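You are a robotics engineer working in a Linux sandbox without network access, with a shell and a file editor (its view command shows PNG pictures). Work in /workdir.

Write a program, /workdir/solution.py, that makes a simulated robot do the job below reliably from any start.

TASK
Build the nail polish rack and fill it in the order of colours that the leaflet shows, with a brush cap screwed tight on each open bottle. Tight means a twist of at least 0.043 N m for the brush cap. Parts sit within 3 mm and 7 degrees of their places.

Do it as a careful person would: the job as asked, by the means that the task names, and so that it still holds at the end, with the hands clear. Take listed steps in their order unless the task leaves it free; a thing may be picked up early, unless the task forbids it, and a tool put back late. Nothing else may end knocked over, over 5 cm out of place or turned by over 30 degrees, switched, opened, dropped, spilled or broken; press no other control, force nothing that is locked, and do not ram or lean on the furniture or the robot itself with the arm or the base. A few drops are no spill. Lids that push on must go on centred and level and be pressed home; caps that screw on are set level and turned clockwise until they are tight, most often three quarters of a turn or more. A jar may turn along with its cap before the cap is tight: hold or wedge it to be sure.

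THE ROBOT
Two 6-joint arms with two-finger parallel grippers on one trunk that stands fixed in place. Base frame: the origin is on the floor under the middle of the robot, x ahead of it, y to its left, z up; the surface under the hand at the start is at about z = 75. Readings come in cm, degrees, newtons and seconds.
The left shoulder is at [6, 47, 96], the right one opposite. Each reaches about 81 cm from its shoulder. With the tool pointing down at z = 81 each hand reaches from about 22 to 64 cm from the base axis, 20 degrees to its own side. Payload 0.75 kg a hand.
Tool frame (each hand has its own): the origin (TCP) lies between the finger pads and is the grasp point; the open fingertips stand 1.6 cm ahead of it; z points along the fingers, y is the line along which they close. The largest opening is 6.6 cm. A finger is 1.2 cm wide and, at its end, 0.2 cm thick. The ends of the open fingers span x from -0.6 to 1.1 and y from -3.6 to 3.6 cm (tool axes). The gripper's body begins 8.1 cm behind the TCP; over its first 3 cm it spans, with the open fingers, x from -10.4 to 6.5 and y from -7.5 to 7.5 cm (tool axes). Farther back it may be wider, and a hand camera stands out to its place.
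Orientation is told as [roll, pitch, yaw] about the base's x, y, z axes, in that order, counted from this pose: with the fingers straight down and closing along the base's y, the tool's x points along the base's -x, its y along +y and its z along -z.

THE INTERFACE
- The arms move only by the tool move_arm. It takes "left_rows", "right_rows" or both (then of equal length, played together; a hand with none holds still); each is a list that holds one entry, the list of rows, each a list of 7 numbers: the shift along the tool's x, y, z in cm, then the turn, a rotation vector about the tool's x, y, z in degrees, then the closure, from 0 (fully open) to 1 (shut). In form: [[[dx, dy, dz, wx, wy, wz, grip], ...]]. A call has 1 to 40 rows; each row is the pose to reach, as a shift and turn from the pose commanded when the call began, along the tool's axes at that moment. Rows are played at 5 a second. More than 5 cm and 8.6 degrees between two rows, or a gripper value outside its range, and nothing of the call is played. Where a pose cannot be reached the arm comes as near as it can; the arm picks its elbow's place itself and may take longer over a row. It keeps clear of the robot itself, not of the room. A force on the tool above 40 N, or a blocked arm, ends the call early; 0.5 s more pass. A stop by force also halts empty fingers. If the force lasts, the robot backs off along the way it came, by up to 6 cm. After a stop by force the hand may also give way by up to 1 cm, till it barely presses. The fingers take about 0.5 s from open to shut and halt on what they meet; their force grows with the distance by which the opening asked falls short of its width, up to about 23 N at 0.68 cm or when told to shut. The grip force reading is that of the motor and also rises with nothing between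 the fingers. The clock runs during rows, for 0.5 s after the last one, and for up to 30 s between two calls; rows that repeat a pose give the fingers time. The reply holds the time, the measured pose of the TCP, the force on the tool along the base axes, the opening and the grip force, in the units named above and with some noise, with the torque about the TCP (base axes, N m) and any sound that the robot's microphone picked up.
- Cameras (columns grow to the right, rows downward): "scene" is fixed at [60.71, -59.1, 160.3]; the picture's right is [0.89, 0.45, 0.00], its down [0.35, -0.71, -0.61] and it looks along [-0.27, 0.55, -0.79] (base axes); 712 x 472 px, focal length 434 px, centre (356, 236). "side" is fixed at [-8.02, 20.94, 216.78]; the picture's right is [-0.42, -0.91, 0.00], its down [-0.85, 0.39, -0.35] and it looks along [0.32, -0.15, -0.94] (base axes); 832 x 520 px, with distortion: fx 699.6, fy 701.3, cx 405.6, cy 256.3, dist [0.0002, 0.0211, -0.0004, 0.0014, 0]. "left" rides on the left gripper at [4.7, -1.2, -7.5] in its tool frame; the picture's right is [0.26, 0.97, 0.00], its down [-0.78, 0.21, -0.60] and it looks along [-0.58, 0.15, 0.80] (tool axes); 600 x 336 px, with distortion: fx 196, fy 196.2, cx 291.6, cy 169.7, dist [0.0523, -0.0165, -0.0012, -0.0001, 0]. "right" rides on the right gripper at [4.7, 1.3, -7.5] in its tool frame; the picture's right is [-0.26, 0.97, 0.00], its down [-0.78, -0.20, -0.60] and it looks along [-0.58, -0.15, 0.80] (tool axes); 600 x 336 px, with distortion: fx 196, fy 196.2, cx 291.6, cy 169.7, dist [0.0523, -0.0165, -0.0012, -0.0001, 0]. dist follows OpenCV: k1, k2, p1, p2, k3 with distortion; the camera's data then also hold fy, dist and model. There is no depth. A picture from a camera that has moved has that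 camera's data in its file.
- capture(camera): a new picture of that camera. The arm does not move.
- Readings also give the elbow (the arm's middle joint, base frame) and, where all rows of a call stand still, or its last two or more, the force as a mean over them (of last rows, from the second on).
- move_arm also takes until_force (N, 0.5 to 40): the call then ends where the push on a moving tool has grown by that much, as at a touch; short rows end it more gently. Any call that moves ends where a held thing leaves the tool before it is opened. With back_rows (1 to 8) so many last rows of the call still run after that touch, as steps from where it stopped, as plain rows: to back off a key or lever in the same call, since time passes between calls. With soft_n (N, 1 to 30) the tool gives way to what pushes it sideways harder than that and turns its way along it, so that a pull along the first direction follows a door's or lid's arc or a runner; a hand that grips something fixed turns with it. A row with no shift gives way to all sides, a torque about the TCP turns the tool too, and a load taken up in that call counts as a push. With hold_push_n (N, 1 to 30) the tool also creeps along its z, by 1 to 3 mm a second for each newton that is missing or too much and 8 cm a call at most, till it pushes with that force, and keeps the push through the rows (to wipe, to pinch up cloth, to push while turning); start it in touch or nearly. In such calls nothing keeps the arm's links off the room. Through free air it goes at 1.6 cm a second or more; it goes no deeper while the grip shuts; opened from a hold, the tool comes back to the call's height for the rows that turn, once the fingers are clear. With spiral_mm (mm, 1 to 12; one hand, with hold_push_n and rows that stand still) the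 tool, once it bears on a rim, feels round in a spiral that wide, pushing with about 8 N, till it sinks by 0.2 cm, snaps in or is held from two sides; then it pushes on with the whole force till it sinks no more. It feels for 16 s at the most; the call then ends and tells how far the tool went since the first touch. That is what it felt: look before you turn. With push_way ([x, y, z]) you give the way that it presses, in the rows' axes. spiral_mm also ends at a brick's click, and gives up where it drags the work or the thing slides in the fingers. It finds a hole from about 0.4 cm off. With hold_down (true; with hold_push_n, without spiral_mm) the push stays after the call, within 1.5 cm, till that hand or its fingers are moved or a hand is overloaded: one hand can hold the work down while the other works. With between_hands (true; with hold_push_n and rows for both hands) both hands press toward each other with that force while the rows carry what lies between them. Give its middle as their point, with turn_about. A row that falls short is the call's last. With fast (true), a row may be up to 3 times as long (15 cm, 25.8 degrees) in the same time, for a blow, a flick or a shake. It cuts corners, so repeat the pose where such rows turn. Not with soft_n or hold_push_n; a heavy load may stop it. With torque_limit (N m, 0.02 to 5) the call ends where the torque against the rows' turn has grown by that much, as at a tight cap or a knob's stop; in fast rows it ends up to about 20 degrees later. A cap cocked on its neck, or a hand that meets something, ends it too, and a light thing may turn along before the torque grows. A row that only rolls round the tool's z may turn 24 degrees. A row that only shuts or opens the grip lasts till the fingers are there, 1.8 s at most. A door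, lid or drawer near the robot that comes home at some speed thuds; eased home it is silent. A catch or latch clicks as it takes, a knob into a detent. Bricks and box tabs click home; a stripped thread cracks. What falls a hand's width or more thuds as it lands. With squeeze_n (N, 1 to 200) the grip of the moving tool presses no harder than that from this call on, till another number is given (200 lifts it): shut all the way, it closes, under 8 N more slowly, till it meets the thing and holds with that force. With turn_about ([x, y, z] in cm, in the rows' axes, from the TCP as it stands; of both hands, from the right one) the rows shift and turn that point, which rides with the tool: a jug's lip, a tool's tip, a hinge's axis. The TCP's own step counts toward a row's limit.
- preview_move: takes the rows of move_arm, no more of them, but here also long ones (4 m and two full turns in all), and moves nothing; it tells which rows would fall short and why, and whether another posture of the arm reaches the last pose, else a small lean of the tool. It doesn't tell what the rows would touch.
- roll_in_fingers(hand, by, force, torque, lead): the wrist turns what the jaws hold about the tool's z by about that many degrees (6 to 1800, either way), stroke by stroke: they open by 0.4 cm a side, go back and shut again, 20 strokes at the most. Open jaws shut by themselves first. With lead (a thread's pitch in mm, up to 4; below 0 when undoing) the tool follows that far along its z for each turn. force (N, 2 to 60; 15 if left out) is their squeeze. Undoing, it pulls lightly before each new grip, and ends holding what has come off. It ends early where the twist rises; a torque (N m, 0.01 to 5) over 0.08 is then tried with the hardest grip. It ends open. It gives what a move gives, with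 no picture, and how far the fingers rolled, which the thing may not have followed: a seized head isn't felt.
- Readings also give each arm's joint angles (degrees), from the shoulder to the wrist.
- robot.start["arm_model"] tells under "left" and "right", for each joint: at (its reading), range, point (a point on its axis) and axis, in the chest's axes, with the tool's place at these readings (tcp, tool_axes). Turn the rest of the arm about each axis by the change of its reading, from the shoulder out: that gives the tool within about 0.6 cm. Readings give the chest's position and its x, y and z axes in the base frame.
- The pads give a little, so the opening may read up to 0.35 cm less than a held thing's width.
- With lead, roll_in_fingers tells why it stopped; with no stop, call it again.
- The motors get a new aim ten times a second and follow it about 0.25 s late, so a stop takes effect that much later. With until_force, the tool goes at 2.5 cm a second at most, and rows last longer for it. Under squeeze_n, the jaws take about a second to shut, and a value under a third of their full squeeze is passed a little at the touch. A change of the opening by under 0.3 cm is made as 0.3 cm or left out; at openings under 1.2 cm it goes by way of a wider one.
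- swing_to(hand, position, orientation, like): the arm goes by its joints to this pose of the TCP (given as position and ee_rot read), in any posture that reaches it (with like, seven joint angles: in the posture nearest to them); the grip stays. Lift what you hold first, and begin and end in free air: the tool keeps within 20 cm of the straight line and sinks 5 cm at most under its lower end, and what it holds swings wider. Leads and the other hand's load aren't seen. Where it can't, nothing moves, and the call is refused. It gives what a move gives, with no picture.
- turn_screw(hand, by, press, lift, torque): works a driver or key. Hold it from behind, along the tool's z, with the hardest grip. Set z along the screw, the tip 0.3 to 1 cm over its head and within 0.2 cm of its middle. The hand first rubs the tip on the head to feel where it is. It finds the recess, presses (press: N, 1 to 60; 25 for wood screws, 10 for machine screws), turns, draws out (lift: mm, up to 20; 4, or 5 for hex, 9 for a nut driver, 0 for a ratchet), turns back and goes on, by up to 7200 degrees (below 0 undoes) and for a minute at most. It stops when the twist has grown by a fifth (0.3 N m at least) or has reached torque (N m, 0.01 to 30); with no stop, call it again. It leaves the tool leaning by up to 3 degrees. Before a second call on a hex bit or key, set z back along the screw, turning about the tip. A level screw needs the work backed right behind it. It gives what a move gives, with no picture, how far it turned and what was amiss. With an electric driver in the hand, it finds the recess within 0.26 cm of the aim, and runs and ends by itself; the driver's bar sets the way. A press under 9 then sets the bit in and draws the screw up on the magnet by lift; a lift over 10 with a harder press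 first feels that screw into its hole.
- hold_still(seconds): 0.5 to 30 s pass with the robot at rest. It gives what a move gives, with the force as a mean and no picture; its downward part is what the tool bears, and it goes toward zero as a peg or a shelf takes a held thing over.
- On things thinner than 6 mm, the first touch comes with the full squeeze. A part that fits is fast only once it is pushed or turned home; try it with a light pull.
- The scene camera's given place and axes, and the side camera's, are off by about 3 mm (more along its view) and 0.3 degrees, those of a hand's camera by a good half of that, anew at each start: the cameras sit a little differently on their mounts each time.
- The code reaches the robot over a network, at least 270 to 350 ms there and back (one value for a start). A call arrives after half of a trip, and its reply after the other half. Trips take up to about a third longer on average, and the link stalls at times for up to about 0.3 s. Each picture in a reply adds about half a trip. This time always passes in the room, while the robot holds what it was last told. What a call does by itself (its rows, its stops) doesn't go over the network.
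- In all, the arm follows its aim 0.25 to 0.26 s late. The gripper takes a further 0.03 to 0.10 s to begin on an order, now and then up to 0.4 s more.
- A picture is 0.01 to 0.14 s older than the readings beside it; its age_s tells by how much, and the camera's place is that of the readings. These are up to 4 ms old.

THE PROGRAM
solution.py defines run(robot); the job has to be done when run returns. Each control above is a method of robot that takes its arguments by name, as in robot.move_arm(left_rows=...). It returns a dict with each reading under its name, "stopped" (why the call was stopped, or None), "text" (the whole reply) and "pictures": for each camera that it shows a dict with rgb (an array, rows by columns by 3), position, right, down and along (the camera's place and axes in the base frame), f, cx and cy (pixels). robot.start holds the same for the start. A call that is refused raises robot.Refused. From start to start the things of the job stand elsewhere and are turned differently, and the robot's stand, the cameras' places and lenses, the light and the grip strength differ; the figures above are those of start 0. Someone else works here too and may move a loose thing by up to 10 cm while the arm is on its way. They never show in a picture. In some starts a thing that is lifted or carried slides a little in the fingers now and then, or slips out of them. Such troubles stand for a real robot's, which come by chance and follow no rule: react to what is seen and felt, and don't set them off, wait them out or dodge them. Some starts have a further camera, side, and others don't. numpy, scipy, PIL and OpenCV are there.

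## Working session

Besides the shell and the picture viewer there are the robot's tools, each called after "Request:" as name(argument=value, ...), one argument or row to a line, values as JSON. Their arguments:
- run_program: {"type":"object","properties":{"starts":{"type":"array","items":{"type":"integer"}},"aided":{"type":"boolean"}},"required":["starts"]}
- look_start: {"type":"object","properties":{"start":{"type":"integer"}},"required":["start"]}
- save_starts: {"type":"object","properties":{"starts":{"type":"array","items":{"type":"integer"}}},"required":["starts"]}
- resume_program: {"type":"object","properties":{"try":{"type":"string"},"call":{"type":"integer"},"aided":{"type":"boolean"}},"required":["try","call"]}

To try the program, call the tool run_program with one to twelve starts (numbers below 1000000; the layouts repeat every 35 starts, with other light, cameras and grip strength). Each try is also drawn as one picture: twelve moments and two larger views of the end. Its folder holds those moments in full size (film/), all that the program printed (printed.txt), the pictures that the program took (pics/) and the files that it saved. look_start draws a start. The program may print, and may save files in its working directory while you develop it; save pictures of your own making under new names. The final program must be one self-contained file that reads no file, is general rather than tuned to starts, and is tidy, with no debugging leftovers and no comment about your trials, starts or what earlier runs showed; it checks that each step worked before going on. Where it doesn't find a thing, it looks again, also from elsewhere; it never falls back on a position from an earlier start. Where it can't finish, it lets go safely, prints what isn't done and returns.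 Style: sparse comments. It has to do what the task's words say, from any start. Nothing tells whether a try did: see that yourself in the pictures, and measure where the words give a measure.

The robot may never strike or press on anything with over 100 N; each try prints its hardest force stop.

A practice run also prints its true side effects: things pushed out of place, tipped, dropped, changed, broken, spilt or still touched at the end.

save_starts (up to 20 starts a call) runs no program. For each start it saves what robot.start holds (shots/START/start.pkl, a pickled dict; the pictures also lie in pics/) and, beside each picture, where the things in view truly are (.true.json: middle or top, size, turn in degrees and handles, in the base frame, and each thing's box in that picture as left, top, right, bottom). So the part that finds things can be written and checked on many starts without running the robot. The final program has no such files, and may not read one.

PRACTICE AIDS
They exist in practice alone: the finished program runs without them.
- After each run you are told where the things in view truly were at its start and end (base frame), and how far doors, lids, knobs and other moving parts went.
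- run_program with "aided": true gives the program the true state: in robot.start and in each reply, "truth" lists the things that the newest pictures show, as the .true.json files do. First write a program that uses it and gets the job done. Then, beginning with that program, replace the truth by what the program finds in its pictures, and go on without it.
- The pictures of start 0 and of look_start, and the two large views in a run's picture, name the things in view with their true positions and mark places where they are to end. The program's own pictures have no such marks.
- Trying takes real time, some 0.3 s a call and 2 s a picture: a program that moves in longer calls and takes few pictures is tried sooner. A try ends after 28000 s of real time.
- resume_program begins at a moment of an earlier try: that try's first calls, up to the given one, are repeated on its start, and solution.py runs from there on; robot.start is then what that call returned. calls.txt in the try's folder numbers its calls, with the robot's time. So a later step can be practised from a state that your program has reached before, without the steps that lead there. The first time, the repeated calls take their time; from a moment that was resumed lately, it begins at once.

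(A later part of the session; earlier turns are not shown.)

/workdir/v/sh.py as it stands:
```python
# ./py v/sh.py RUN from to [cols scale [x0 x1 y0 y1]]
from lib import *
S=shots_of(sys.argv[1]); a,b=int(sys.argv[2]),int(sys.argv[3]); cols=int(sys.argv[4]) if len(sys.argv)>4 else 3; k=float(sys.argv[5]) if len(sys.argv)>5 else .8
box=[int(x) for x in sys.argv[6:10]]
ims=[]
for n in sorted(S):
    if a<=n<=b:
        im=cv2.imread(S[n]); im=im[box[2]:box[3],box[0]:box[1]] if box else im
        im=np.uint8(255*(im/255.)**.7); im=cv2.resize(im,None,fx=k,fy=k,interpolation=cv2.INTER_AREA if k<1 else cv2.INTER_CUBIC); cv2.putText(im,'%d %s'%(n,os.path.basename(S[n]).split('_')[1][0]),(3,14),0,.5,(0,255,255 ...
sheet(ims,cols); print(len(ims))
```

```bash
cd /workdir; cat parts/h_small.py; cat parts/d_palette.py; ./lg 052_start116 | grep -n -B22 "find brown bottle True \[47" | cut -c1-150
```

```text
# ---------------------------------------------------------------- finding bottles and caps

def patch(middle, x, y, step, z=TRAY_TOP + 1):
    steps = [np.arange(low, high + 0.01, step) for low, high in (x, y)]
    return np.dstack([*np.meshgrid(middle[0] + steps[0], middle[1] + steps[1], indexing='ij'), np.full([len(s) for s in steps], z)])


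def learn_white(world, arm, views):
    """The colour of the bare table in this arm's camera."""
    solids = Solids([(t.T, t.shape.solids) for t in world.things])
    points = patch(world.middle, (-18, 17), (-45, 45), 1.5, TABLE).reshape(-1, 3)
    points, colours = points[solids.distance(points) > 1.5], []
    for view in views:
        at, _, shown = view.spots(points)
        colours.append(view.rgb[at][shown & ~solids.hide(view.T[:3, 3], points)])
    arm.white = np.median(np.vstack(colours), 0).astype(np.float32)


def ground(world, points):
    """Height of the table, or of a tray, the base or a seated tier, under each point."""
    height = np.full(points.shape[:-1], TABLE)
    for thing in world.all('tray') + world.all('base'):
        plate = thing.shape.solids[0]
        inside = (np.abs((points - thing.at) @ thing.T[:3, :2]) < plate[3:5] - 0.1).all(-1)
        height[inside] = TABLE + 2 * plate[5]
    for tier in world.all('tier'):
        if tier.place:
            inside = (np.abs((points - tier.at) @ tier.T[:3, :2]) < TIER.solids[0, 3:5]).all(-1)
            height[inside & (points[..., 2] > tier.at[2])] = tier.at[2] + TIER.solids[0, 5]
    return height


def sighted(world, thing, view, points):
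    """As View.spots; but a black cap shows only where the table is behind it, not the robot's dark stand."""
    at, far, shown = view.spots(points)
    if thing.kind == 'cap':
        eye = view.T[:3, 3]
        shown &= eye[0] + (points[:, 0] - eye[0]) * (eye[2] - TABLE) / np.maximum(eye[2] - points[:, 2], 0.1) > world.edge + 0.2
    return at, far, shown


def blobs(world, thing, views, grid, free, count=5):
    """Points of a level grid that have the thing's colour from all sides, best first."""
    total, weight = 0, 0.3
    points, worth = grid.reshape(-1, 3), verdicts(thing.colour)[thing.shape.paints[0]]
    for view in views:
        at, far, shown = sighted(world, thing, view, points)
        value = worth[view.tones[at]]
        doubtful = shown & (cv2.dilate((value > 0.3).astype(np.uint8).reshape(grid.shape[:2]), np.ones((3, 3))).ravel() > 0)
        if doubtful.any():
            shown[doubtful] = ~world.blockers(view).hide(view.T[:3, 3], points[doubtful])
        good = shown * np.clip(25 / far, 0, 1.3) ** 2
        total, weight = total + good * np.maximum(value, -0.3), weight + good
    score = cv2.blur(np.float32(total / weight).reshape(grid.shape[:2]), (3, 3)) * free
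    found = []
    while len(found) < count and score.max() > 0.12:
        at = grid[np.unravel_index(score.argmax(), score.shape)]
        found.append(at)
        score[np.linalg.norm(grid - at, axis=2) < 2.3] = 0
    return found


def best_views(world, thing, views, point, count=8):
    """The views that show a point best, with their weights."""
    points = point + 0.9 * np.vstack([np.eye(3), -np.eye(3)[:2]])
    weights = []
    for view in views:
        _, far, shown = sighted(world, thing, view, points)
        weights.append((shown & ~world.blockers(view).hide(view.T[:3, 3], points, 1.5)).mean() ** 2 * min(25 / far[0], 1.5) ** 1.5)
    return [(views[k], weights[k]) for k in np.argsort(weights)[::-1][:count] if weights[k] > 0.1]


class Hunt:
    """Search for the pose in which a bottle or cap covers its own colours in all views."""

    def __init__(self, world, shape, worth, views):
        self.world, self.shape, self.worth, self.views = world, shape, worth, views
        self.middle, self.others = shape.solids[0, :3], Solids([(t.T, t.shape.solids) for t in world.things])
        parts = [skin_of(s * (1, 1, 1, 0.9, 0.9, 0.93, 0.9))[::2] for s in shape.solids]
        self.points, self.hull = np.vstack(parts) - self.middle, shape.skin[::3] - self.middle
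        self.paint = np.repeat(shape.paints, [len(p) for p in parts])
        self.weight = np.concatenate([np.full(len(p), (0.3, 1, 0.6)[k] / len(p)) for p, k in zip(parts, shape.paints)])

    def rested(self, R, at):
        hull = self.hull @ R.transpose(0, 2, 1) + at[:, None]
        return at + (ground(self.world, hull) - hull[..., 2]).max(1)[:, None] * UP

    def overlap(self, R, at):
        hull = self.hull @ R.transpose(0, 2, 1) + at[:, None]
        return np.clip(-self.others.distance(hull.reshape(-1, 3), 0) - 0.2, 0, 0.5).reshape(len(R), -1).mean(1)

    def score(self, R, at):
        points, total = self.points @ R.transpose(0, 2, 1) + at[:, None], 0
        for view, weight in self.views:
            spots, _, shown = view.spots(points)
            total = total + weight * (self.worth[self.paint, view.tones[spots]] * shown) @ self.weight
        return total / (0.3 + sum(weight for _, weight in self.views))

    def score_of(self, T):
        return self.score(T[None, :3, :3], apply(T, self.middle)[None])[0]

    def run(self, near, turns):
        random = np.random.default_rng(2)
        spots = patch(near, both(0.8), both(0.8), 0.4, near[2]).reshape(-1, 3)
        R, at = np.repeat(turns, len(spots), 0), np.tile(spots, (len(turns), 1))
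        for size in (1, 0.7, 0.45, 0.25, 0):
            at = self.rested(R, at)
            score = self.score(R, at) - 4 * self.overlap(R, at) - 0.03 * np.minimum(np.abs(R[:, 2]).sum(1) - 1, 0.3)
            best = np.argsort(-score)[:8]
            kept = np.tile(best, 20)
            moves = random.standard_normal((len(kept), 6)) * size * (0.25, 0.25, 0, 9, 9, 12) * (np.arange(len(kept)) >= 8)[:, None]
            moves[1::2, 3:5] = 0
            R, at = Rotation.from_rotvec(moves[:, 3:] * RAD).as_matrix() @ R[kept], at[kept] + moves[:, :3]
        return float(score[best[0]]), pose(R[0], at[0]) @ shift(-self.middle)


STANDING = np.array([rz(a) for a in range(0, 90, 15)])
LYING = [np.array([rz(a + b) @ ry(90) for a in (-30, -15, 0, 15, 30, 45)]) for b in SQUARE]


def pin_down(world, thing, views, near, stand=None):
    """Fit a bottle or a cap near a point, or in a stand. Gives its merit, its shape, its pose and the views that show it."""
    views, worth, found, best = best_views(world, thing, views, near), verdicts(thing.colour), [], (0,)
    if not views:
        return best
    for shape in [thing.shape] if thing.identified else BOTTLE.values():
        hunt = Hunt(world, shape, worth, views)
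        if stand is None:
            tried = [(*hunt.run(near, turns), hunt) for turns in LYING + [STANDING] * (thing.kind == 'bottle')]
            found += sorted(tried, key=lambda f: -f[0])[:3]
        else:
            found.append((hunt.score_of(stand), stand, hunt))
    top, views = max(f[0] for f in found), [view for view, _ in views[:6]]
    for _, T, hunt in [f for f in found if f[0] > max(top - 0.4 * abs(top), -0.15)]:
        thing.shape = hunt.shape
        thing.put(T, ROUGHLY)
        match = world.match(thing, views)
        if match:
            T = thing.T @ twist(np.median(match.error.reshape(-1, 6), 0))
            score = hunt.score_of(T) + 0.2 * (stand is not None)
            log('     pinned', str(thing), top, score, match.support)  #dbg
            if score > 0.05 and match.support > (0.62 if thing.kind == 'cap' else 0.55 - 0.1 * score):
                best = max(best, (score + match.support, hunt.shape, T, views), key=lambda b: b[0])
    thing.put(NOWHERE, ROUGHLY)
    return best


def stands_for(world, thing):
    """The poses in which a cap stands in the tray, or a bottle in a pocket."""
    if thing.kind == 'cap':
        return [world.all('tray')[1].T @ shift(p) for p in STANDS]
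    return [t.T @ shift(k * POCKET_PITCH, 0, 0.8 - POCKET_DEPTH) for t in world.all('tier') if t.place for k in (-1, 0, 1)]


NECK = np.array([r * heading(a) + z * UP for r, z in ((0.48, NECK_TOP), (0.5, NECK_TOP - 0.2)) for a in ALL_ROUND])


def is_covered(world, bottle, views):
    """A bare neck is bright, and one with a cap on it dark. None if it is out of sight."""
    points, shines = apply(bottle.T, NECK), []
    others = [(t.T, t.shape.solids) for t in world.things if t is not bottle]
    for view in views:
        at, far, shown = view.spots(points)
        shown &= ~Solids(others + world.body_of(view.arm.other)).hide(view.T[:3, 3], points)
        if shown.mean() > 0.8 and far.mean() < 35:
            shines.append(np.percentile((view.rgb[at] / view.arm.white).min(1)[shown], 55))
    log('     neck', str(bottle), np.array(shines))  #dbg
    return bool(np.mean(shines) < 0.52) if shines else None


def is_like(A, B):
    return norm(apply(A, 1.7 * UP) - apply(B, 1.7 * UP)) < 1.2 and angle(A[:3, 2], B[:3, 2]) < 25


def find_small(world, thing, views, near, reach):
    """Search for a bottle or a cap: in its stands, on the table and on the rack. True if it was found."""
    is_cap, best = thing.kind == 'cap', (0,)
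    solids = Solids([(t.T, t.shape.solids[t.kind in ('tray', 'base'):]) for t in world.things])
    spots = [(T[:3, 3] + 1.7 * UP, T) for T in stands_for(world, thing) if solids.distance(T[None, :3, 3] + 1.7 * UP)[0] > 0.3]
    rack = Solids([(world.all('base')[0].T, np.array([solid(both(11), both(10), both(30))]))])
    grids = [patch(near, both(reach), both(reach), 0.4, TABLE + (1.2 if is_cap else 1.9))]
    grids.append(patch(world.all('base')[0].at, both(13), both(13), 0.4, TABLE + 20))
    grids[1][..., 2] = ground(world, grids[1]) + (0.9 if is_cap else 1.4)
    for grid in grids:
        free = solids.distance(grid.reshape(-1, 3)).reshape(grid.shape[:2]) > 0.4
        free &= (grid[..., 0] > max(world.edge - 0.5, 21 * is_cap)) & (grid is grids[0] or grid[..., 2] > TABLE + 2.2)
        spots += [(p, None) for p in blobs(world, thing, views, grid, free)]
    for spot, stand in spots:
        merit, *found = pin_down(world, thing, views, spot, stand) if np.abs(spot - near)[:2].max() < reach + 1 else (0,)
        if found and not any(is_like(found[1], T) for T in thing.mirages):
            # The shadows in the rack look much like caps.
            best = max(best, (merit - 0.4 * (is_cap and rack.distance(spot[None])[0] < 0), *found), key=lambda b: b[0])
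        if best[0] > 1.1:
            break
    if best[0]:
        _, thing.shape, T, views = best
        thing.put(T, ROUGHLY)
        thing.identified = True
        world.track(thing, views, -0.1)
    return best[0] > 0


# ---------------------------------------------------------------- colours

# Each colour as a share of the table's, and between which brightnesses it shows.
TINTS = {'red': (1, 0.25, 0.24, 0.26, 1.05), 'orange': (1, 0.53, 0.14, 0.33, 1.25), 'yellow': (1, 0.87, 0.18, 0.33, 1.3),
         'green': (0.47, 1, 0.47, 0.2, 1.0), 'teal': (0.36, 0.9, 1, 0.28, 1.25), 'blue': (0.29, 0.44, 1, 0.22, 1.1),
         'purple': (0.69, 0.39, 1, 0.19, 0.95), 'pink': (1, 0.62, 0.86, 0.34, 1.3), 'brown': (1, 0.67, 0.53, 0.13, 0.66),
         'black': (0.8, 0.84, 1, 0.08, 0.42), 'white': (0.8, 0.86, 1, 0.55, 1.7),
         'table': (1, 1, 1, 0.42, 1.3), 'tray': (1, 0.8, 0.65, 0.42, 0.98), 'wood': (1, 0.93, 0.82, 0.5, 1.3)}
WARMER = {'black': 2.0, 'brown': 1.6, 'tray': 0.4}
BLUR = {'brown': (0.9, 1.2, 1), 'tray': (0.7, 1, 1)}
GLOSSES = (0, 1), (0.006, 0.6), (0.015, 0.4), (0.03, 0.25), (0.06, 0.15), (0.1, 0.08)
TONE = {name: k for k, name in enumerate(TINTS)}
PAINTS, GROUND = list(TINTS)[:9], [TONE['table'], TONE['tray'], TONE['wood']]
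TONE_LOW, TONE_CELL, TONE_CELLS = np.array([-1.3, -1.3, -2.6]), np.array([0.04, 0.04, 0.1]), (74, 80, 34)


def tone_cell(shares):
    """Cell of a colour in the space of two hues and brightness."""
    r, g, b = np.moveaxis(np.log(shares + 0.08), -1, 0)
    cell = ((np.stack([r - g, g - b, (r + g + b) / 3], -1) - TONE_LOW) / TONE_CELL).astype(np.int32)
    return np.ravel_multi_index(np.moveaxis(cell, -1, 0), TONE_CELLS, mode='clip').astype(np.int32)


def palette():
    """For each cell, how likely it is each of the colours, in shade, gloss and warm reflected light."""
    table = []
    for name, (*tint, dim, bright) in TINTS.items():
        count = np.zeros(np.prod(TONE_CELLS), np.float32)
        light = np.geomspace(dim, bright, 40)[:, None]
        shade = np.interp(light, (dim, bright), (1, 0.1))
        for (gloss, weight), warmth in itertools.product(GLOSSES if name in PAINTS else ((0, 3),), np.linspace(0, 1, 6)):
            warm = 1 - warmth * WARMER.get(name, 1) * np.array([0, 0.1, 0.22]) * shade
            mirrored = gloss * (np.array([0.7, 0.8, 1]) + warmth * shade * (0.4, 0.2, -0.15))
            np.add.at(count, tone_cell(((light * tint * warm) ** 2.2 + mirrored) ** (1 / 2.2)), weight)
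        blur = BLUR.get(name, (1.5, 2, 1) if name in PAINTS else (1.1, 1.1, 1))
        table.append(gaussian_filter(count.reshape(TONE_CELLS), blur).ravel())
    table = np.array(table).T
    return table / (table.sum(1, keepdims=True) + 0.002)


PALETTE = palette()


@functools.cache
def verdicts(colour):
    """How much each cell speaks for the neck or brush, the body of this colour, and the cap."""
    worth = np.zeros((3, len(TINTS)), np.float32)
    worth[:, GROUND] = -1
    worth[0, [TONE['white'], TONE['black']]] = 1, 0.3
    worth[2, [TONE['black'], TONE['brown'], TONE['white']]] = 1, 0.4, 0.1
    if colour:
        worth[1, [TONE['white'], TONE['black'], TONE[colour]]] = -0.1, -0.15, 1
        worth[[0, 2], TONE[colour]] = -0.2
    return worth @ PALETTE.T
154- pinned blue bottle .96 .77 .36
155- blue bottle b6.9 n414 s0.80 x12 
156-find blue bottle True [49.36 -33.3 75.42] .22
157- pinned purple bottle .83 .81 .92
158- pinned purple bottle .83 .43 .59
159- pinned purple bottle .83 .48 .53
160- pinned purple bottle .83 .48 .43
161- purple bottle b5.8 n345 s0.92 x5 
162-find purple bottle True [38.33 -14.45 75.52] .57
163- pinned pink bottle .98 .95 .92
164- pinned pink bottle .98 .42 .55
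165- pinned pink bottle .98 .63 .40
166- pink bottle b3.9 n342 s0.93 x8 
167-find pink bottle True [47.44 -25.12 75.52] .38
168- pinned brown bottle .41 .25 .65
169- pinned brown bottle .41 .21 .43
170- pinned brown bottle .41 .17 .48
171- pinned brown bottle .43 .27 .53
172- pinned brown bottle .43 .25 .31
173- pinned brown bottle .43 -.01 .44
174- pinned brown bottle .18 .16 .81
175- brown bottle b4.2 n325 s0.80 x5 
176:find brown bottle True [47.41 -25.13 75.52] .15
```

```bash
cd /workdir; ./lg 052_start66 'TROUBLE|END|LEG|^== ck|find|neck|sighted|pink' | cut -c1-170 | awk '/LEG cap/{f=1} f' | head -120
```

```text
LEG cap right 2.94 2.94 True w 1.70 tilts 46.20 44.88 [.19 2.9 .6 2.9 ] [40.06 -28.51 76.36] 91.20
sighted [.04 -.19 3.85] [.13 .04 .09 .62 2.24 1.83]
sighted [.01 -.21 3.81] [.05 .03 .06 .48 1.04 1.82]
 neck teal bottle [.79 .79]
 neck teal bottle [.26 .2 ]
END cap [.07 -.13 .45] 3.99 
== ck 606 carried cap t=1251 cpu=44
== ck 628 stroke t=1312 cpu=44
== ck 643 stroke t=1352 cpu=45
== ck 666 stroke t=1402 cpu=45
== ck 666 screwed t=1402 cpu=45
LEG cap right .63 6.03 False w 1.70 tilts 5.90 7.50 [.47 3.5 .4 2.9 ] [28.08 -53.6 75.91] 91.60
END cap [.15 .31 -.35] 2.34 
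== ck 688 carried cap t=1456 cpu=59
LEG cap right 2.84 2.84 True w 1.70 tilts 47.30 44.78 [.23 2.9 .6 2.9 ] [40.04 -37.6 76.1 ] 92.30
sighted [.16 -.02 3.62] [.07 .06 .08 .9 1.11 1.88]
sighted [.13 -.11 3.43] [.05 .05 .04 .74 .79 1.86]
 neck brown bottle [.64 .73]
 neck brown bottle [.35 .2 ]
END cap [.2 -.16 .43] 1.46 
== ck 740 carried cap t=1555 cpu=62
== ck 768 stroke t=1621 cpu=62
== ck 784 stroke t=1663 cpu=62
== ck 811 stroke t=1717 cpu=62
== ck 830 stroke t=1759 cpu=63
== ck 830 screwed t=1759 cpu=63
LEG cap right .65 6.05 False w 1.70 tilts 1.15 .00 [.33 2.9 .47 2.9 ] [52.25 -18.84 75.72] 91.15
END cap [-.14 .11 -.34] .84 
== ck 854 carried cap t=1818 cpu=71
LEG cap right 2.89 2.89 True w 1.70 tilts 52.63 37.39 [.16 2.9 .6 2.9 ] [39.76 -37.8 76.11] 90.13
 pink bottle b1.2 n18 s0.31 x0 NO
sighted [.05 .03 3.75] [.15 .09 .09 .99 1.5 2.15]
 pink bottle b0.5 n40 s0.46 x2 NO
sighted [-.21 -.09 3.64] [.14 .08 .06 .93 1.37 2.14]
 pink bottle b1.0 n59 s0.37 x0 NO
sighted [-.21 -.09 3.52] [.14 .08 .06 .93 1.37 2.14]
 pink bottle b0.8 n22 s0.20 x0 NO
sighted [-.4 -.11 3.51] [.13 .08 .05 .92 1.18 2.14]
 neck pink bottle [.93 .17]
 pink bottle b1.4 n33 s0.22 x1 NO
 pink bottle b1.4 n29 s0.40 x1 NO
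 pink bottle b0.8 n19 s0.24 x1 NO
sighted [-.1 . 3.62] [.14 .09 .05 .91 1.17 2.24]
 pink bottle b0.8 n43 s0.61 x1 
sighted [-.14 -.04 3.79] [.06 .05 .05 .73 .94 2.19]
 pink bottle b0.5 n51 s0.30 x0 NO
sighted [-.15 -.04 3.93] [.05 .05 .04 .7 .78 2.19]
 pink bottle b0.3 n37 s0.29 x0 NO
sighted [-.16 -.04 3.98] [.05 .05 .04 .68 .76 2.19]
 neck pink bottle [.41 .6 .54]
TROUBLE the pink bottle shows no bare neck 894
== ck 894 trouble t=1914 cpu=79
 neck pink bottle [.74 1.07]
 pink bottle b0.7 n92 s0.37 x2 NO
 pink bottle b6.9 n92 s0.46 x10 NO
 pinned pink bottle .64 .80 .41
 pinned pink bottle .64 .81 .22
 pinned pink bottle .87 .79 .41
 pinned pink bottle .87 .80 .37
 pinned pink bottle .87 .76 .35
 pinned pink bottle .87 .77 .35
 pinned pink bottle .87 .75 .26
 pinned pink bottle .87 .68 .22
 pinned pink bottle .93 .83 .46
 pinned pink bottle .93 .92 .42
 pinned pink bottle .93 .76 .40
 pinned pink bottle .93 .85 .35
 pinned pink bottle .93 .78 .28
 pinned pink bottle .93 .70 .25
 pinned pink bottle .86 .89 .41
 pinned pink bottle .86 .75 .32
 pinned pink bottle .86 .58 .36
 pinned pink bottle .86 .82 .35
 pinned pink bottle .86 .77 .24
 pinned pink bottle .86 .68 .30
 pinned pink bottle .87 .78 .43
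 pinned pink bottle .87 .87 .42
 pinned pink bottle .87 .73 .45
 pinned pink bottle .87 .78 .29
 pinned pink bottle .87 .67 .29
 pinned pink bottle .87 .77 .35
 pinned pink bottle .37 .26 .20
 pinned pink bottle .37 .25 .22
 pinned pink bottle .37 .23 .17
 pinned pink bottle .37 .37 .19
 pinned pink bottle .37 .37 .18
find pink bottle False [. . -100.] .00
 pinned pink bottle .63 .79 .34
 pinned pink bottle .63 .81 .23
 pinned pink bottle .90 .94 .35
 pinned pink bottle .90 .93 .37
 pinned pink bottle .90 .82 .37
 pinned pink bottle .90 .92 .28
 pinned pink bottle .90 .63 .26
 pinned pink bottle .90 .69 .24
 pinned pink bottle .97 .94 .32
 pinned pink bottle .97 .75 .34
 pinned pink bottle .97 .91 .35
 pinned pink bottle .97 .89 .31
 pinned pink bottle .97 .86 .26
 pinned pink bottle .97 .74 .27
 pinned pink bottle .87 .88 .37
 pinned pink bottle .87 .87 .39
 pinned pink bottle .87 .75 .38
 pinned pink bottle .87 .94 .30
 pinned pink bottle .87 .86 .28
 pinned pink bottle .87 .74 .24
 pinned pink bottle .36 .32 .25
 pinned pink bottle .36 .27 .17
find pink bottle False [. . -100.] .00
 pinned pink bottle .64 .86 .33
 pinned pink bottle .64 .77 .15
 pinned pink bottle .88 .81 .33
 pinned pink bottle .88 .81 .33
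 pinned pink bottle .88 .78 .34
 pinned pink bottle .88 .86 .29
 pinned pink bottle .88 .85 .26
 pinned pink bottle .88 .67 .22
 pinned pink bottle .88 .83 .34
 pinned pink bottle .88 .85 .33
```

```bash
cd /workdir; ./lg 052_start82 'TROUBLE|END|LEG|^== ck|find|neck|sighted|teal' | cut -c1-170 | awk '/LEG cap/{f=1} f' | head -70; grep -h "neck" runs/05[12]_*/log.txt | wc -l
```

```text
LEG cap right 2.92 2.92 True w 1.70 tilts 39.01 52.31 [.28 2.9 .6 2.9 ] [32.81 -23.58 76.51] 91.51
 teal bottle b1.7 n19 s0.42 x2 NO
 teal bottle b0.5 n40 s0.20 x1 NO
sighted [.56 -.12 4.07] [.12 .06 .11 .81 1.71 1.79]
 teal bottle b0.6 n42 s0.67 x26 
sighted [.52 -.22 4.02] [.06 .05 .06 .65 .76 1.77]
 teal bottle b0.5 n20 s0.74 x3 
sighted [.55 -.24 3.95] [.06 .05 .04 .6 .74 1.73]
 neck teal bottle [.33 .8 ]
 teal bottle b1.0 n82 s0.33 x14 NO
 teal bottle b0.4 n26 s0.70 x1 
sighted [-.06 -.07 3.42] [.2 .05 .06 .73 3.75 1.84]
 teal bottle b0.4 n45 s0.43 x11 NO
sighted [.06 -.18 3.57] [.06 .05 .04 .73 .91 1.84]
 teal bottle b0.4 n37 s0.27 x0 NO
sighted [.07 -.19 3.63] [.06 .05 .04 .69 .87 1.84]
 teal bottle b0.4 n39 s0.50 x19 
sighted [.14 -.15 3.76] [.04 .04 .04 .58 .63 1.84]
 neck teal bottle [.31 .37 .73]
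TROUBLE the teal bottle shows no bare neck 560
== ck 560 trouble t=1131 cpu=48
 neck teal bottle [.95 .33]
 teal bottle b0.8 n91 s0.45 x13 NO
 teal bottle b7.7 n91 s0.85 x1 
 neck teal bottle [.85 .8 ]
LEG cap right 3.15 3.15 True w 1.70 tilts 49.79 44.81 [.31 2.9 .6 2.9 ] [27.34 -33.39 76.11] 94.79
 teal bottle b0.6 n23 s0.78 x1 
 teal bottle b0.4 n39 s0.72 x0 
sighted [-.19 .19 3.54] [.19 .05 .14 .79 2.73 1.99]
 teal bottle b0.4 n49 s0.82 x1 
sighted [-.03 .06 3.74] [.04 .04 .05 .6 .6 1.94]
 neck teal bottle [.64 .56]
 teal bottle b0.3 n35 s0.73 x0 
 teal bottle b0.3 n29 s0.66 x1 
 neck teal bottle [.25 .14]
END cap [.05 .01 .07] .66 
== ck 613 carried cap t=1233 cpu=53
 teal bottle b0.5 n62 s0.52 x0 NO
== ck 634 stroke t=1283 cpu=53
 teal bottle b0.5 n61 s0.65 x1 
== ck 652 stroke t=1325 cpu=53
 teal bottle b0.5 n60 s0.66 x18 
== ck 670 stroke t=1364 cpu=53
== ck 670 screwed t=1364 cpu=53
LEG cap right .89 6.27 False w 1.70 tilts 4.91 22.50 [.38 3.5 .31 2.4 ] [53.75 -14.77 76.29] 107.59
END cap [-.21 -.01 -.33] 1.65 
== ck 692 carried cap t=1416 cpu=63
LEG cap right 2.88 2.88 True w 1.70 tilts 46.28 45.11 [.21 2.9 .6 2.9 ] [41.1 -28.77 76.12] 91.28
sighted [. -.2 3.44] [.29 .06 .18 .9 6.1 1.91]
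sighted [.01 -.25 3.59] [.05 .06 .04 .85 .78 1.89]
sighted [.09 -.23 3.5 ] [.05 .03 .03 .52 .66 1.87]
 neck brown bottle [.74 .75 .83]
 neck brown bottle [.25 .18]
END cap [-.07 .14 .13] 1.52 
== ck 731 carried cap t=1486 cpu=67
== ck 752 stroke t=1539 cpu=67
== ck 767 stroke t=1577 cpu=68
== ck 788 stroke t=1620 cpu=68
== ck 788 screwed t=1620 cpu=68
LEG cap right 2.10 7.43 False w 1.70 tilts 21.24 22.50 [.09 2.5 .31 2.4 ] [51.8 -21.72 76.51] 91.26
END cap [.41 .07 -.33] 2.55 
== ck 816 carried cap t=1676 cpu=74
LEG cap right 2.79 2.79 True w 1.70 tilts 46.99 44.35 [.23 2.9 .6 2.9 ] [41.72 -28.7 76.12] 91.99
sighted [.13 -.41 3.91] [.1 .04 .14 .75 1.7 1.88]
sighted [.03 -.2 3.88] [.04 .04 .04 .69 .49 1.86]
 neck pink bottle [.92 .87]
 neck pink bottle [.33 .18]
END cap [-.04 .04 .07] .80 
== ck 850 carried cap t=1737 cpu=77
== ck 871 stroke t=1787 cpu=77
142
```

```bash
cd /workdir; cat v/sn.py; ls runs/052_start66/snap | awk -F_ '$1>=860 && $1<=910' | tr '\n' ' '; ./py v/sn.py 052_start66:860:905:bottle
```

```text
# ./py v/sn.py RUN:from:to:kind ...  -> montage of snaps
import cv2,numpy as np,sys,glob,os
ims=[]
for a in sys.argv[1:]:
    r,lo,hi,kind=a.split(':'); d=sorted(glob.glob('/workdir/runs/%s*'%r))[0]; seen=set()
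    for f in sorted(glob.glob(d+'/snap/*_%s_*'%kind)):
        n=int(os.path.basename(f)[:4])
        if int(lo)<=n<=int(hi) and n not in seen:
            seen.add(n); i=cv2.imread(f); ims+=[cv2.resize(i[:,k:k+320],(240,240),interpolation=cv2.INTER_AREA) for k in range(0,i.shape[1],320)]
ims=ims[:28]; print(len(ims)); ims+=[0*ims[0]]*(-len(ims)%7)
cv2.imwrite('/workdir/v/a.png',np.vstack([np.hstack(ims[k:k+7]) for k in range(0,len(ims),7)]))
0867_bottle_0_31.jpg 0870_tier_1_70.jpg 0872_bottle_0_46.jpg 0872_cap_1_59.jpg 0874_bottle_0_36.jpg 0874_cap_0_41.jpg 0876_bottle_0_19.jpg 0878_bottle_0_22.jpg 0885_bottle_0_40.jpg 0885_tier_1_76.jpg 0885_tier_1_77.jpg 0888_bottle_0_23.jpg 0890_bottle_1_61.jpg 0890_cap_1_50.jpg 0890_tier_1_68.jpg 0892_bottle_0_29.jpg 0892_tier_1_69.jpg 0894_bottle_0_28.jpg 0904_cap_1_57.jpg 12
```

View /workdir/v/a.png

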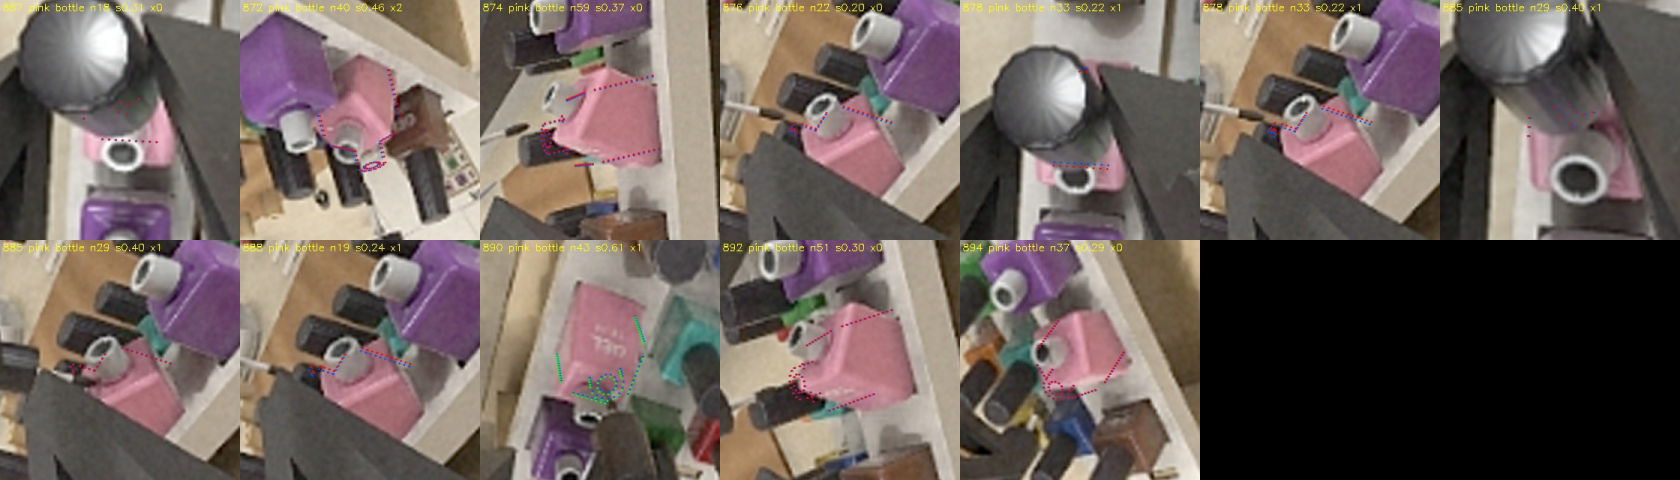

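```bash
cd /workdir; ./lg 052_start66 | awk '/LEG pink/{f=1} f' | grep -v "tray\|base b\| side b\|tier b" | head -32 | cut -c1-150; ./lg 052_start66 | awk '/ck 740/{f=1} f' | grep  "twister\|rolled\|brown\|== ck" | head -70 | cut -c1-150;  ./py v/sh.py 052_start66 700 830 5 .55
```

```text
LEG pink bottle right .00 5.81 False w 2.70 tilts .55 .00 [.55 4.5 .57 3.9 ] [26.86 -18.08 76.28] 90.20
 pink bottle b1.1 n60 s1.00 x2 
 pink bottle b1.2 n70 s0.89 x4 
at grasp [-.1 -. -.13] F [-7. -8. 2.] w 4.52
 pink bottle b2.5 n44 s0.90 x1 
in hand [.02 .01 -.08 .81 -1.02 .3 ] [.04 .02 .03 .29 .58 .77] 2.61
 pink bottle b0.8 n50 s0.99 x6 
 pink bottle b0.8 n44 s0.89 x2 
hover [-.11 -.06 .88] [.03 .02 .02 .2 .47 .41]
press .48 .00 .00 [-.04 -.08 .4 ] F [-5. -9. 4.] w 2.61
press -.00 .00 .00 [-.03 -.09 .04] F [-4. -4. 6.] w 2.61
 pink bottle b1.4 n44 s0.93 x1 
sunk [-.03 -.2 .06] .69 .09
 pink bottle b1.7 n67 s0.87 x1 
END pink bottle [-.02 -.16 .04] 1.14 
== ck 298 carried pink bottle t=645 cpu=29
LEG pink bottle right 2.31 2.31 True w 2.70 tilts 36.94 52.42 [.42 4.5 .41 3.9 ] [28.87 -18.07 76.39] 89.43
 pink bottle b1.0 n63 s1.00 x3 
 pink bottle b1.2 n64 s0.98 x2 
at grasp [-.04 .06 .03] F [3. 2. 3.] w 4.49
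 plain .47 .55
 pink bottle b2.2 n53 s0.47 x8 NO
 pink bottle b7.0 n53 s0.75 x10 
in hand [-.85 -.04 1.3 -.85 3.62 -.18] [.07 .02 .03 .28 1.3 .65] 2.62
slid 2.17
 pink bottle b0.7 n47 s0.79 x2 
 pink bottle b0.7 n47 s0.74 x1 
hover [-.03 .13 2.21] [.04 .02 .03 .2 .72 .42]
near [.02 .02 1.61]
press .70 0 .00 [.12 .15 1.3 ] F [-4. -16. 7.] w 2.62
press 1.10 1.50 .20 [-.3 . .48] F [-1. -17. 2.] w 2.62
press .08 1.00 .00 [-.11 . .4 ] F [1. 8. 9.] w 2.62
== ck 740 carried cap t=1555 cpu=62
 brown bottle b0.5 n53 s0.37 x12 NO
twister [.03 -.04 .33] 4.21 F [3. -4. 5.] w 4.21
rolled -97.51 49.00 felt .067 tq .085 [-.08 .05 -.23] [.19 -.13 -.2 ] F [-4. 6. 4.] w 1.69
rolled -90.05 57.00 felt -.006 tq .012 [-.1 .1 -.23] [.06 -.11 -.4 ] F [8. -9. 16.] w 1.71
rolled -82.58 65.00 felt .060 tq .076 [-.13 .12 -.24] [.07 -.05 -.4 ] F [9. -13. 17.] w 1.69
rolled -75.13 73.00 felt .054 tq .071 [-.14 .12 -.25] [.03 -.01 -.42] F [7. -11. 15.] w 1.69
rolled -67.47 81.00 felt -.014 tq .009 [-.13 .08 -.25] [-.02 .1 -.49] F [9. -10. 14.] w 1.71
rolled -59.43 89.00 felt -.007 tq .011 [-.1 .04 -.26] [-.07 .1 -.5 ] F [3. -3. 10.] w 1.69
rolled -10.63 138.00 felt .007 tq .024 [-.12 .03 -.31] [.05 .01 -.56] F [9. -10. 12.] w 1.71
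rolled 38.21 187.00 felt -.007 tq .011 [-.07 .02 -.35] [-.14 .04 -.57] F [5. -6. 11.] w 1.69
rolled 87.18 236.00 felt .001 tq .018 [-.08 -.01 -.4 ] [.02 .07 -.6 ] F [4. -8. 11.] w 1.69
rolled 135.74 285.00 felt .016 tq .034 [-.08 -. -.44] [. -.02 -.58] F [-5. 7. 6.] w 1.69
rolled 145.68 295.26 felt .037 tq .055 [-.09 -.01 -.45] [.03 .01 -.58] F [-1. 2. 10.] w 1.69
== ck 768 stroke t=1621 cpu=62
 brown bottle b0.5 n52 s0.41 x2 NO
twister [.09 -.04 .07] 4.20 F [4. -3. 6.] w 4.20
rolled -97.17 344.26 felt -.009 tq .009 [-.05 .03 -.3 ] [.11 -.08 -.34] F [3. -2. 8.] w 1.72
rolled -48.28 393.26 felt -.019 tq -.002 [-.06 .03 -.34] [.04 .01 -.68] F [1. -. 11.] w 1.71
rolled .52 442.26 felt -.007 tq .010 [-.08 .02 -.39] [.06 .02 -.74] F [5. -7. 12.] w 1.71
rolled 49.31 491.26 felt .007 tq .024 [-.14 .03 -.43] [.13 -.03 -.8 ] F [6. -7. 13.] w 1.71
rolled 98.18 540.26 felt -.055 tq -.038 [-.13 .03 -.48] [-.02 -.01 -.81] F [4. -4. 12.] w 1.71
rolled 145.85 588.08 felt .028 tq .045 [-.09 . -.52] [-.11 .08 -.88] F [8. -10. 12.] w 1.71
== ck 784 stroke t=1663 cpu=62
 brown bottle b0.5 n53 s0.40 x1 NO
twister [-.01 -.01 .09] 4.15 F [1. -2. 4.] w 4.15
rolled -97.32 637.08 felt .027 tq .044 [-.01 .02 -.25] [.03 -.05 -.24] F [-9. 16. 1.] w 1.71
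rolled -79.71 655.08 felt .045 tq .063 [-.03 .04 -.26] [.03 -.05 -.38] F [11. -14. 15.] w 1.71
rolled -61.69 673.08 felt -.015 tq .003 [-.02 .04 -.28] [-.03 . -.37] F [-6. 9. 2.] w 1.71
rolled -44.01 691.08 felt -.040 tq -.023 [-. .03 -.3 ] [-.04 .03 -.38] F [1. -2. 8.] w 1.71
rolled -26.08 709.08 felt .010 tq .028 [-.03 .03 -.31] [.06 .01 -.42] F [-2. 3. 4.] w 1.71
rolled -8.11 727.08 felt .001 tq .019 [-.07 .01 -.33] [.11 .03 -.61] F [2. . 10.] w 1.71
rolled 9.77 745.08 felt .003 tq .020 [-.1 -.03 -.35] [.07 .11 -.71] F [3. -4. 10.] w 1.69
rolled 27.69 763.08 felt .024 tq .042 [-.15 -.05 -.36] [.12 .04 -.72] F [3. -5. 10.] w 1.69
rolled 45.51 781.08 felt .007 tq .026 [-.17 -.08 -.38] [.05 .07 -.75] F [11. -14. 14.] w 1.69
rolled 63.29 799.08 felt .021 tq .040 [-.19 -.1 -.4 ] [.05 .07 -.77] F [8. -8. 12.] w 1.69
rolled 80.99 817.08 felt .043 tq .063 [-.19 -.12 -.41] [-.01 .04 -.77] F [4. -3. 7.] w 1.69
rolled 98.69 835.08 felt .054 tq .077 [-.16 -.13 -.43] [-.06 .02 -.77] F [-5. 10. 3.] w 1.69
rolled 106.37 843.08 felt .002 tq .026 [-.15 -.12 -.44] [-.02 -.03 -.79] F [3. -2. 8.] w 1.69
rolled 114.24 851.08 felt -.039 tq -.015 [-.13 -.11 -.44] [-.05 -.03 -.8 ] F [-3. 7. 5.] w 1.69
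rolled 132.21 869.08 felt .044 tq .068 [-.09 -.1 -.46] [-.12 -.01 -.81] F [-3. 6. 4.] w 1.69
rolled 145.93 882.87 felt .034 tq .058 [-.05 -.09 -.47] [-.1 -.03 -.8 ] F [-5. 8. 2.] w 1.69
== ck 811 stroke t=1717 cpu=62
 brown bottle b0.5 n51 s0.54 x4 NO
twister [-.02 . .05] 4.19 F [4. -4. 5.] w 4.19
rolled -128.94 900.87 felt -.015 tq .009 [-.01 -.01 -.25] [.02 .02 -.23] F [-6. 11. 3.] w 1.65
rolled -111.48 918.87 felt .010 tq .034 [-.03 -. -.27] [.05 -.01 -.33] F [10. -13. 15.] w 1.65
rolled -93.92 936.87 felt .011 tq .035 [-.04 -. -.29] [.01 . -.34] F [2. -2. 9.] w 1.65
rolled -76.45 954.87 felt -.021 tq .004 [-.05 .01 -.3 ] [.04 -.04 -.32] F [5. -3. 8.] w 1.65
rolled -59.34 972.87 felt .003 tq .027 [-.04 .01 -.32] [-.03 -. -.35] F [2. -3. 9.] w 1.65
rolled -42.25 990.87 felt .086 tq .111 [-.02 .01 -.34] [-.04 .01 -.33] F [-2. 2. 7.] w 1.65
rolled -35.16 998.87 felt .074 tq .099 [-.04 .02 -.34] [.04 -.02 -.34] F [3. -3. 9.] w 1.65
rolled -27.86 1006.87 felt .054 tq .080 [-.02 .01 -.35] [-.05 .02 -.34] F [. 1. 6.] w 1.65
rolled -20.76 1014.87 felt .193 tq .219 [-.01 -.01 -.36] [-.02 .04 -.35] F [-1. 4. 7.] w 1.66
== ck 830 stroke t=1759 cpu=63
== ck 830 screwed t=1759 cpu=63
== ck 854 carried cap t=1818 cpu=71
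== ck 894 trouble t=1914 cpu=79
== ck 973 trouble t=2112 cpu=97
== ck 1005 trouble t=2169 cpu=99
== ck 1044 trouble t=2250 cpu=102
== ck 1059 trouble t=2279 cpu=102
== ck 1096 carried pink bottle t=2365 cpu=106
== ck 1137 carried cap t=2443 cpu=109
twister [.01 -.05 .12] 4.22 F [2. -3. 6.] w 4.22
rolled -97.66 49.00 felt -.015 tq -.004 [-.03 .06 -.13] [.06 -.14 -.13] F [-7. 13. -.] w 1.69
rolled -48.92 98.00 felt .047 tq .056 [-.01 .11 -.18] [-.04 -.13 -.21] F [9. -12. 15.] w 1.69
rolled -.44 147.00 felt .029 tq .039 [-.02 .12 -.22] [.02 -.03 -.26] F [8. -13. 15.] w 1.69
rolled 48.31 196.00 felt -.010 tq .015 [.03 .1 -.27] [-.12 .05 -.28] F [-3. 5. 5.] w 1.69
rolled 96.87 245.00 felt .039 tq .054 [-. .11 -.31] [.07 -.02 -.37] F [4. -9. 10.] w 1.69
13
```

View /workdir/v/a.png

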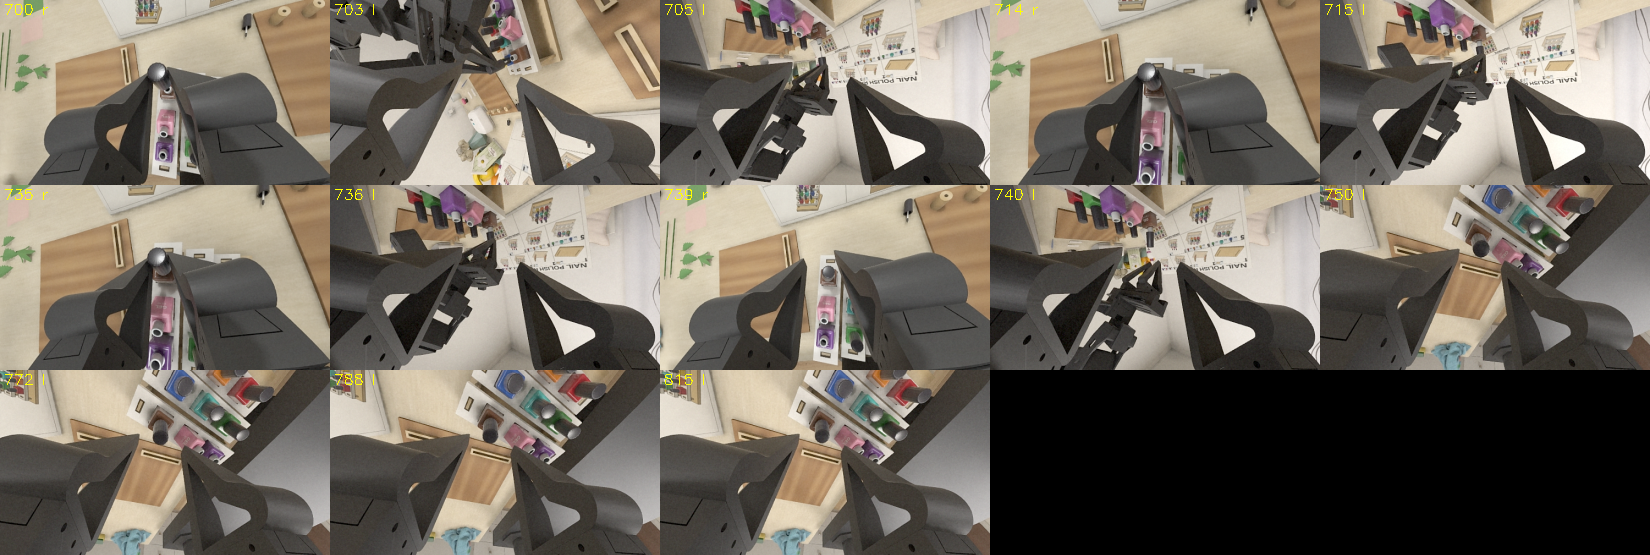

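```bash
cd /workdir; ./lg 052_start66 | awk '/LEG pink bottle right 2.31/{f=1} f' | grep -v "tray\|base b\| side b\|tier b" | sed -n '14,32p' | cut -c1-150; echo; ./lg 052_start66 | awk '/ck 688/{f=1} f' | grep -v "tray\|base b\| side b" | head -70 | cut -c1-150
```

```text
press .70 0 .00 [.12 .15 1.3 ] F [-4. -16. 7.] w 2.62
press 1.10 1.50 .20 [-.3 . .48] F [-1. -17. 2.] w 2.62
press .08 1.00 .00 [-.11 . .4 ] F [1. 8. 9.] w 2.62
press -.00 3.00 .15 [-.32 .09 .03] F [-1. -10. 11.] w 2.61
 pink bottle b1.1 n28 s0.53 x4 
sunk [-.31 .08 .1 ] 4.44 .21
 pink bottle b2.3 n59 s0.70 x7 
END pink bottle [-.34 .1 .18] .95 
== ck 322 carried pink bottle t=693 cpu=29
LEG purple bottle right .83 7.35 False w 2.70 tilts 7.07 7.50 [.11 3.5 .5 3.9 ] [21.8 -33.89 76.39] 90.43
 purple bottle b1.2 n69 s0.84 x4 
 purple bottle b1.3 n75 s0.82 x1 
at grasp [.03 .05 -.02] F [3. 1. 6.] w 3.51
 purple bottle b2.7 n46 s0.85 x1 
in hand [-. .02 . .24 .89 .2 ] [.04 .02 .03 .38 .9 .75] 2.61
 purple bottle b0.9 n49 s0.78 x1 
 purple bottle b0.9 n48 s0.76 x0 
hover [.01 -.08 .95] [.03 .02 .02 .27 .64 .52]
press .55 .00 .00 [.04 -.02 .62] F [2. 1. 4.] w 2.61

== ck 688 carried cap t=1456 cpu=59
LEG cap right 2.84 2.84 True w 1.70 tilts 47.30 44.78 [.23 2.9 .6 2.9 ] [40.04 -37.6 76.1 ] 92.30
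 tier b0.2 n36 s0.77 x0 
 tier b0.2 n27 s0.69 x1 
 ends .90 .03 .64 .00
 cap b3.3 n60 s0.90 x9 
 tier b0.2 n36 s0.69 x0 
 tier b0.2 n16 s0.90 x0 
 ends .82 -3.42 .40 -10.06
 cap b1.4 n62 s0.82 x3 
at grasp [.01 -.07 . ] F [-7. 1. 5.] w 2.88
 tier b0.3 n21 s0.75 x0 
 cap b3.0 n15 s0.63 x2 
in hand [-.16 .02 -.04 .06 -.22 .66] [.04 .03 .11 .66 .88 1.72] 1.61
 tier b0.4 n30 s0.90 x3 
 tier b0.4 n109 s0.75 x4 
 brown bottle b0.6 n23 s0.57 x0 
 cap b0.9 n15 s0.62 x0 
 tier b0.3 n22 s0.86 x0 
 tier b0.3 n32 s0.81 x1 
 tier b0.3 n107 s0.89 x4 
 brown bottle b0.4 n51 s0.87 x2 
 cap b1.9 n19 s0.96 x0 
sighted [.16 -.02 3.62] [.07 .06 .08 .9 1.11 1.88]
 tier b0.5 n54 s1.00 x3 
 brown bottle b0.4 n38 s0.84 x2 
 cap b0.5 n24 s1.00 x1 
sighted [.13 -.11 3.43] [.05 .05 .04 .74 .79 1.86]
 neck brown bottle [.64 .73]
hover [.13 -.11 3.43] [.05 .05 .04 .74 .79 1.86]
near [.03 .02 3.2 ]
press 2.32 0 .00 [.06 -.01 2.3 ] F [-1. -1. 4.] w 1.61
brush [-.02 -.04 1.13] [-.02 -.03 1.13]
brush [.01 -.08 .62] [.01 -.07 .62]
 tier b0.5 n14 s1.00 x0 
 tier b0.5 n51 s0.92 x7 
 tier b0.4 n143 s0.81 x5 
 brown bottle b0.3 n33 s0.80 x1 
 cap b1.0 n29 s0.74 x3 
near [.06 .01 .83]
press -.08 0 .00 [.06 .03 .41] F [-1. -2. 7.] w 1.61
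near [.01 .05 .76]
press -.08 0 .00 [.11 .1 .43] F [-1. 1. 7.] w 1.61
near [.13 -.06 .88]
press -.08 0 .00 [.22 -. .4 ] F [-. 2. 8.] w 1.61
near [-.09 .03 .82]
press -.08 0 .00 [.05 .01 .43] F [-. . 6.] w 1.61
near [-.03 .14 .63]
press -.08 0 .00 [.13 .2 .4 ] F [. 2. 6.] w 1.61
near [-.01 -.15 .65]
press -.08 0 .00 [.17 -.11 .39] F [-. -2. 6.] w 1.61
 tier b0.5 n15 s1.00 x0 
 tier b0.5 n50 s0.90 x7 
 tier b0.4 n148 s0.83 x13 
 brown bottle b0.3 n26 s0.91 x10 
 cap b1.6 n30 s0.82 x2 
sunk [.2 -.16 .43] 1.46 .43
 tier b0.4 n85 s0.91 x3 
 tier b0.4 n231 s0.91 x2 
 neck brown bottle [.35 .2 ]
END cap [.2 -.16 .43] 1.46 
== ck 740 carried cap t=1555 cpu=62
idle [.02 .04 .02 . .03]
 tier b0.6 n79 s0.77 x1 
 tier b0.5 n114 s0.87 x8 
 tier b0.4 n147 s0.82 x4 
 plain .37 .38
 brown bottle b0.5 n53 s0.37 x12 NO
twister [.03 -.04 .33] 4.21 F [3. -4. 5.] w 4.21
rolled -97.51 49.00 felt .067 tq .085 [-.08 .05 -.23] [.19 -.13 -.2 ] F [-4. 6. 4.] w 1.69
```

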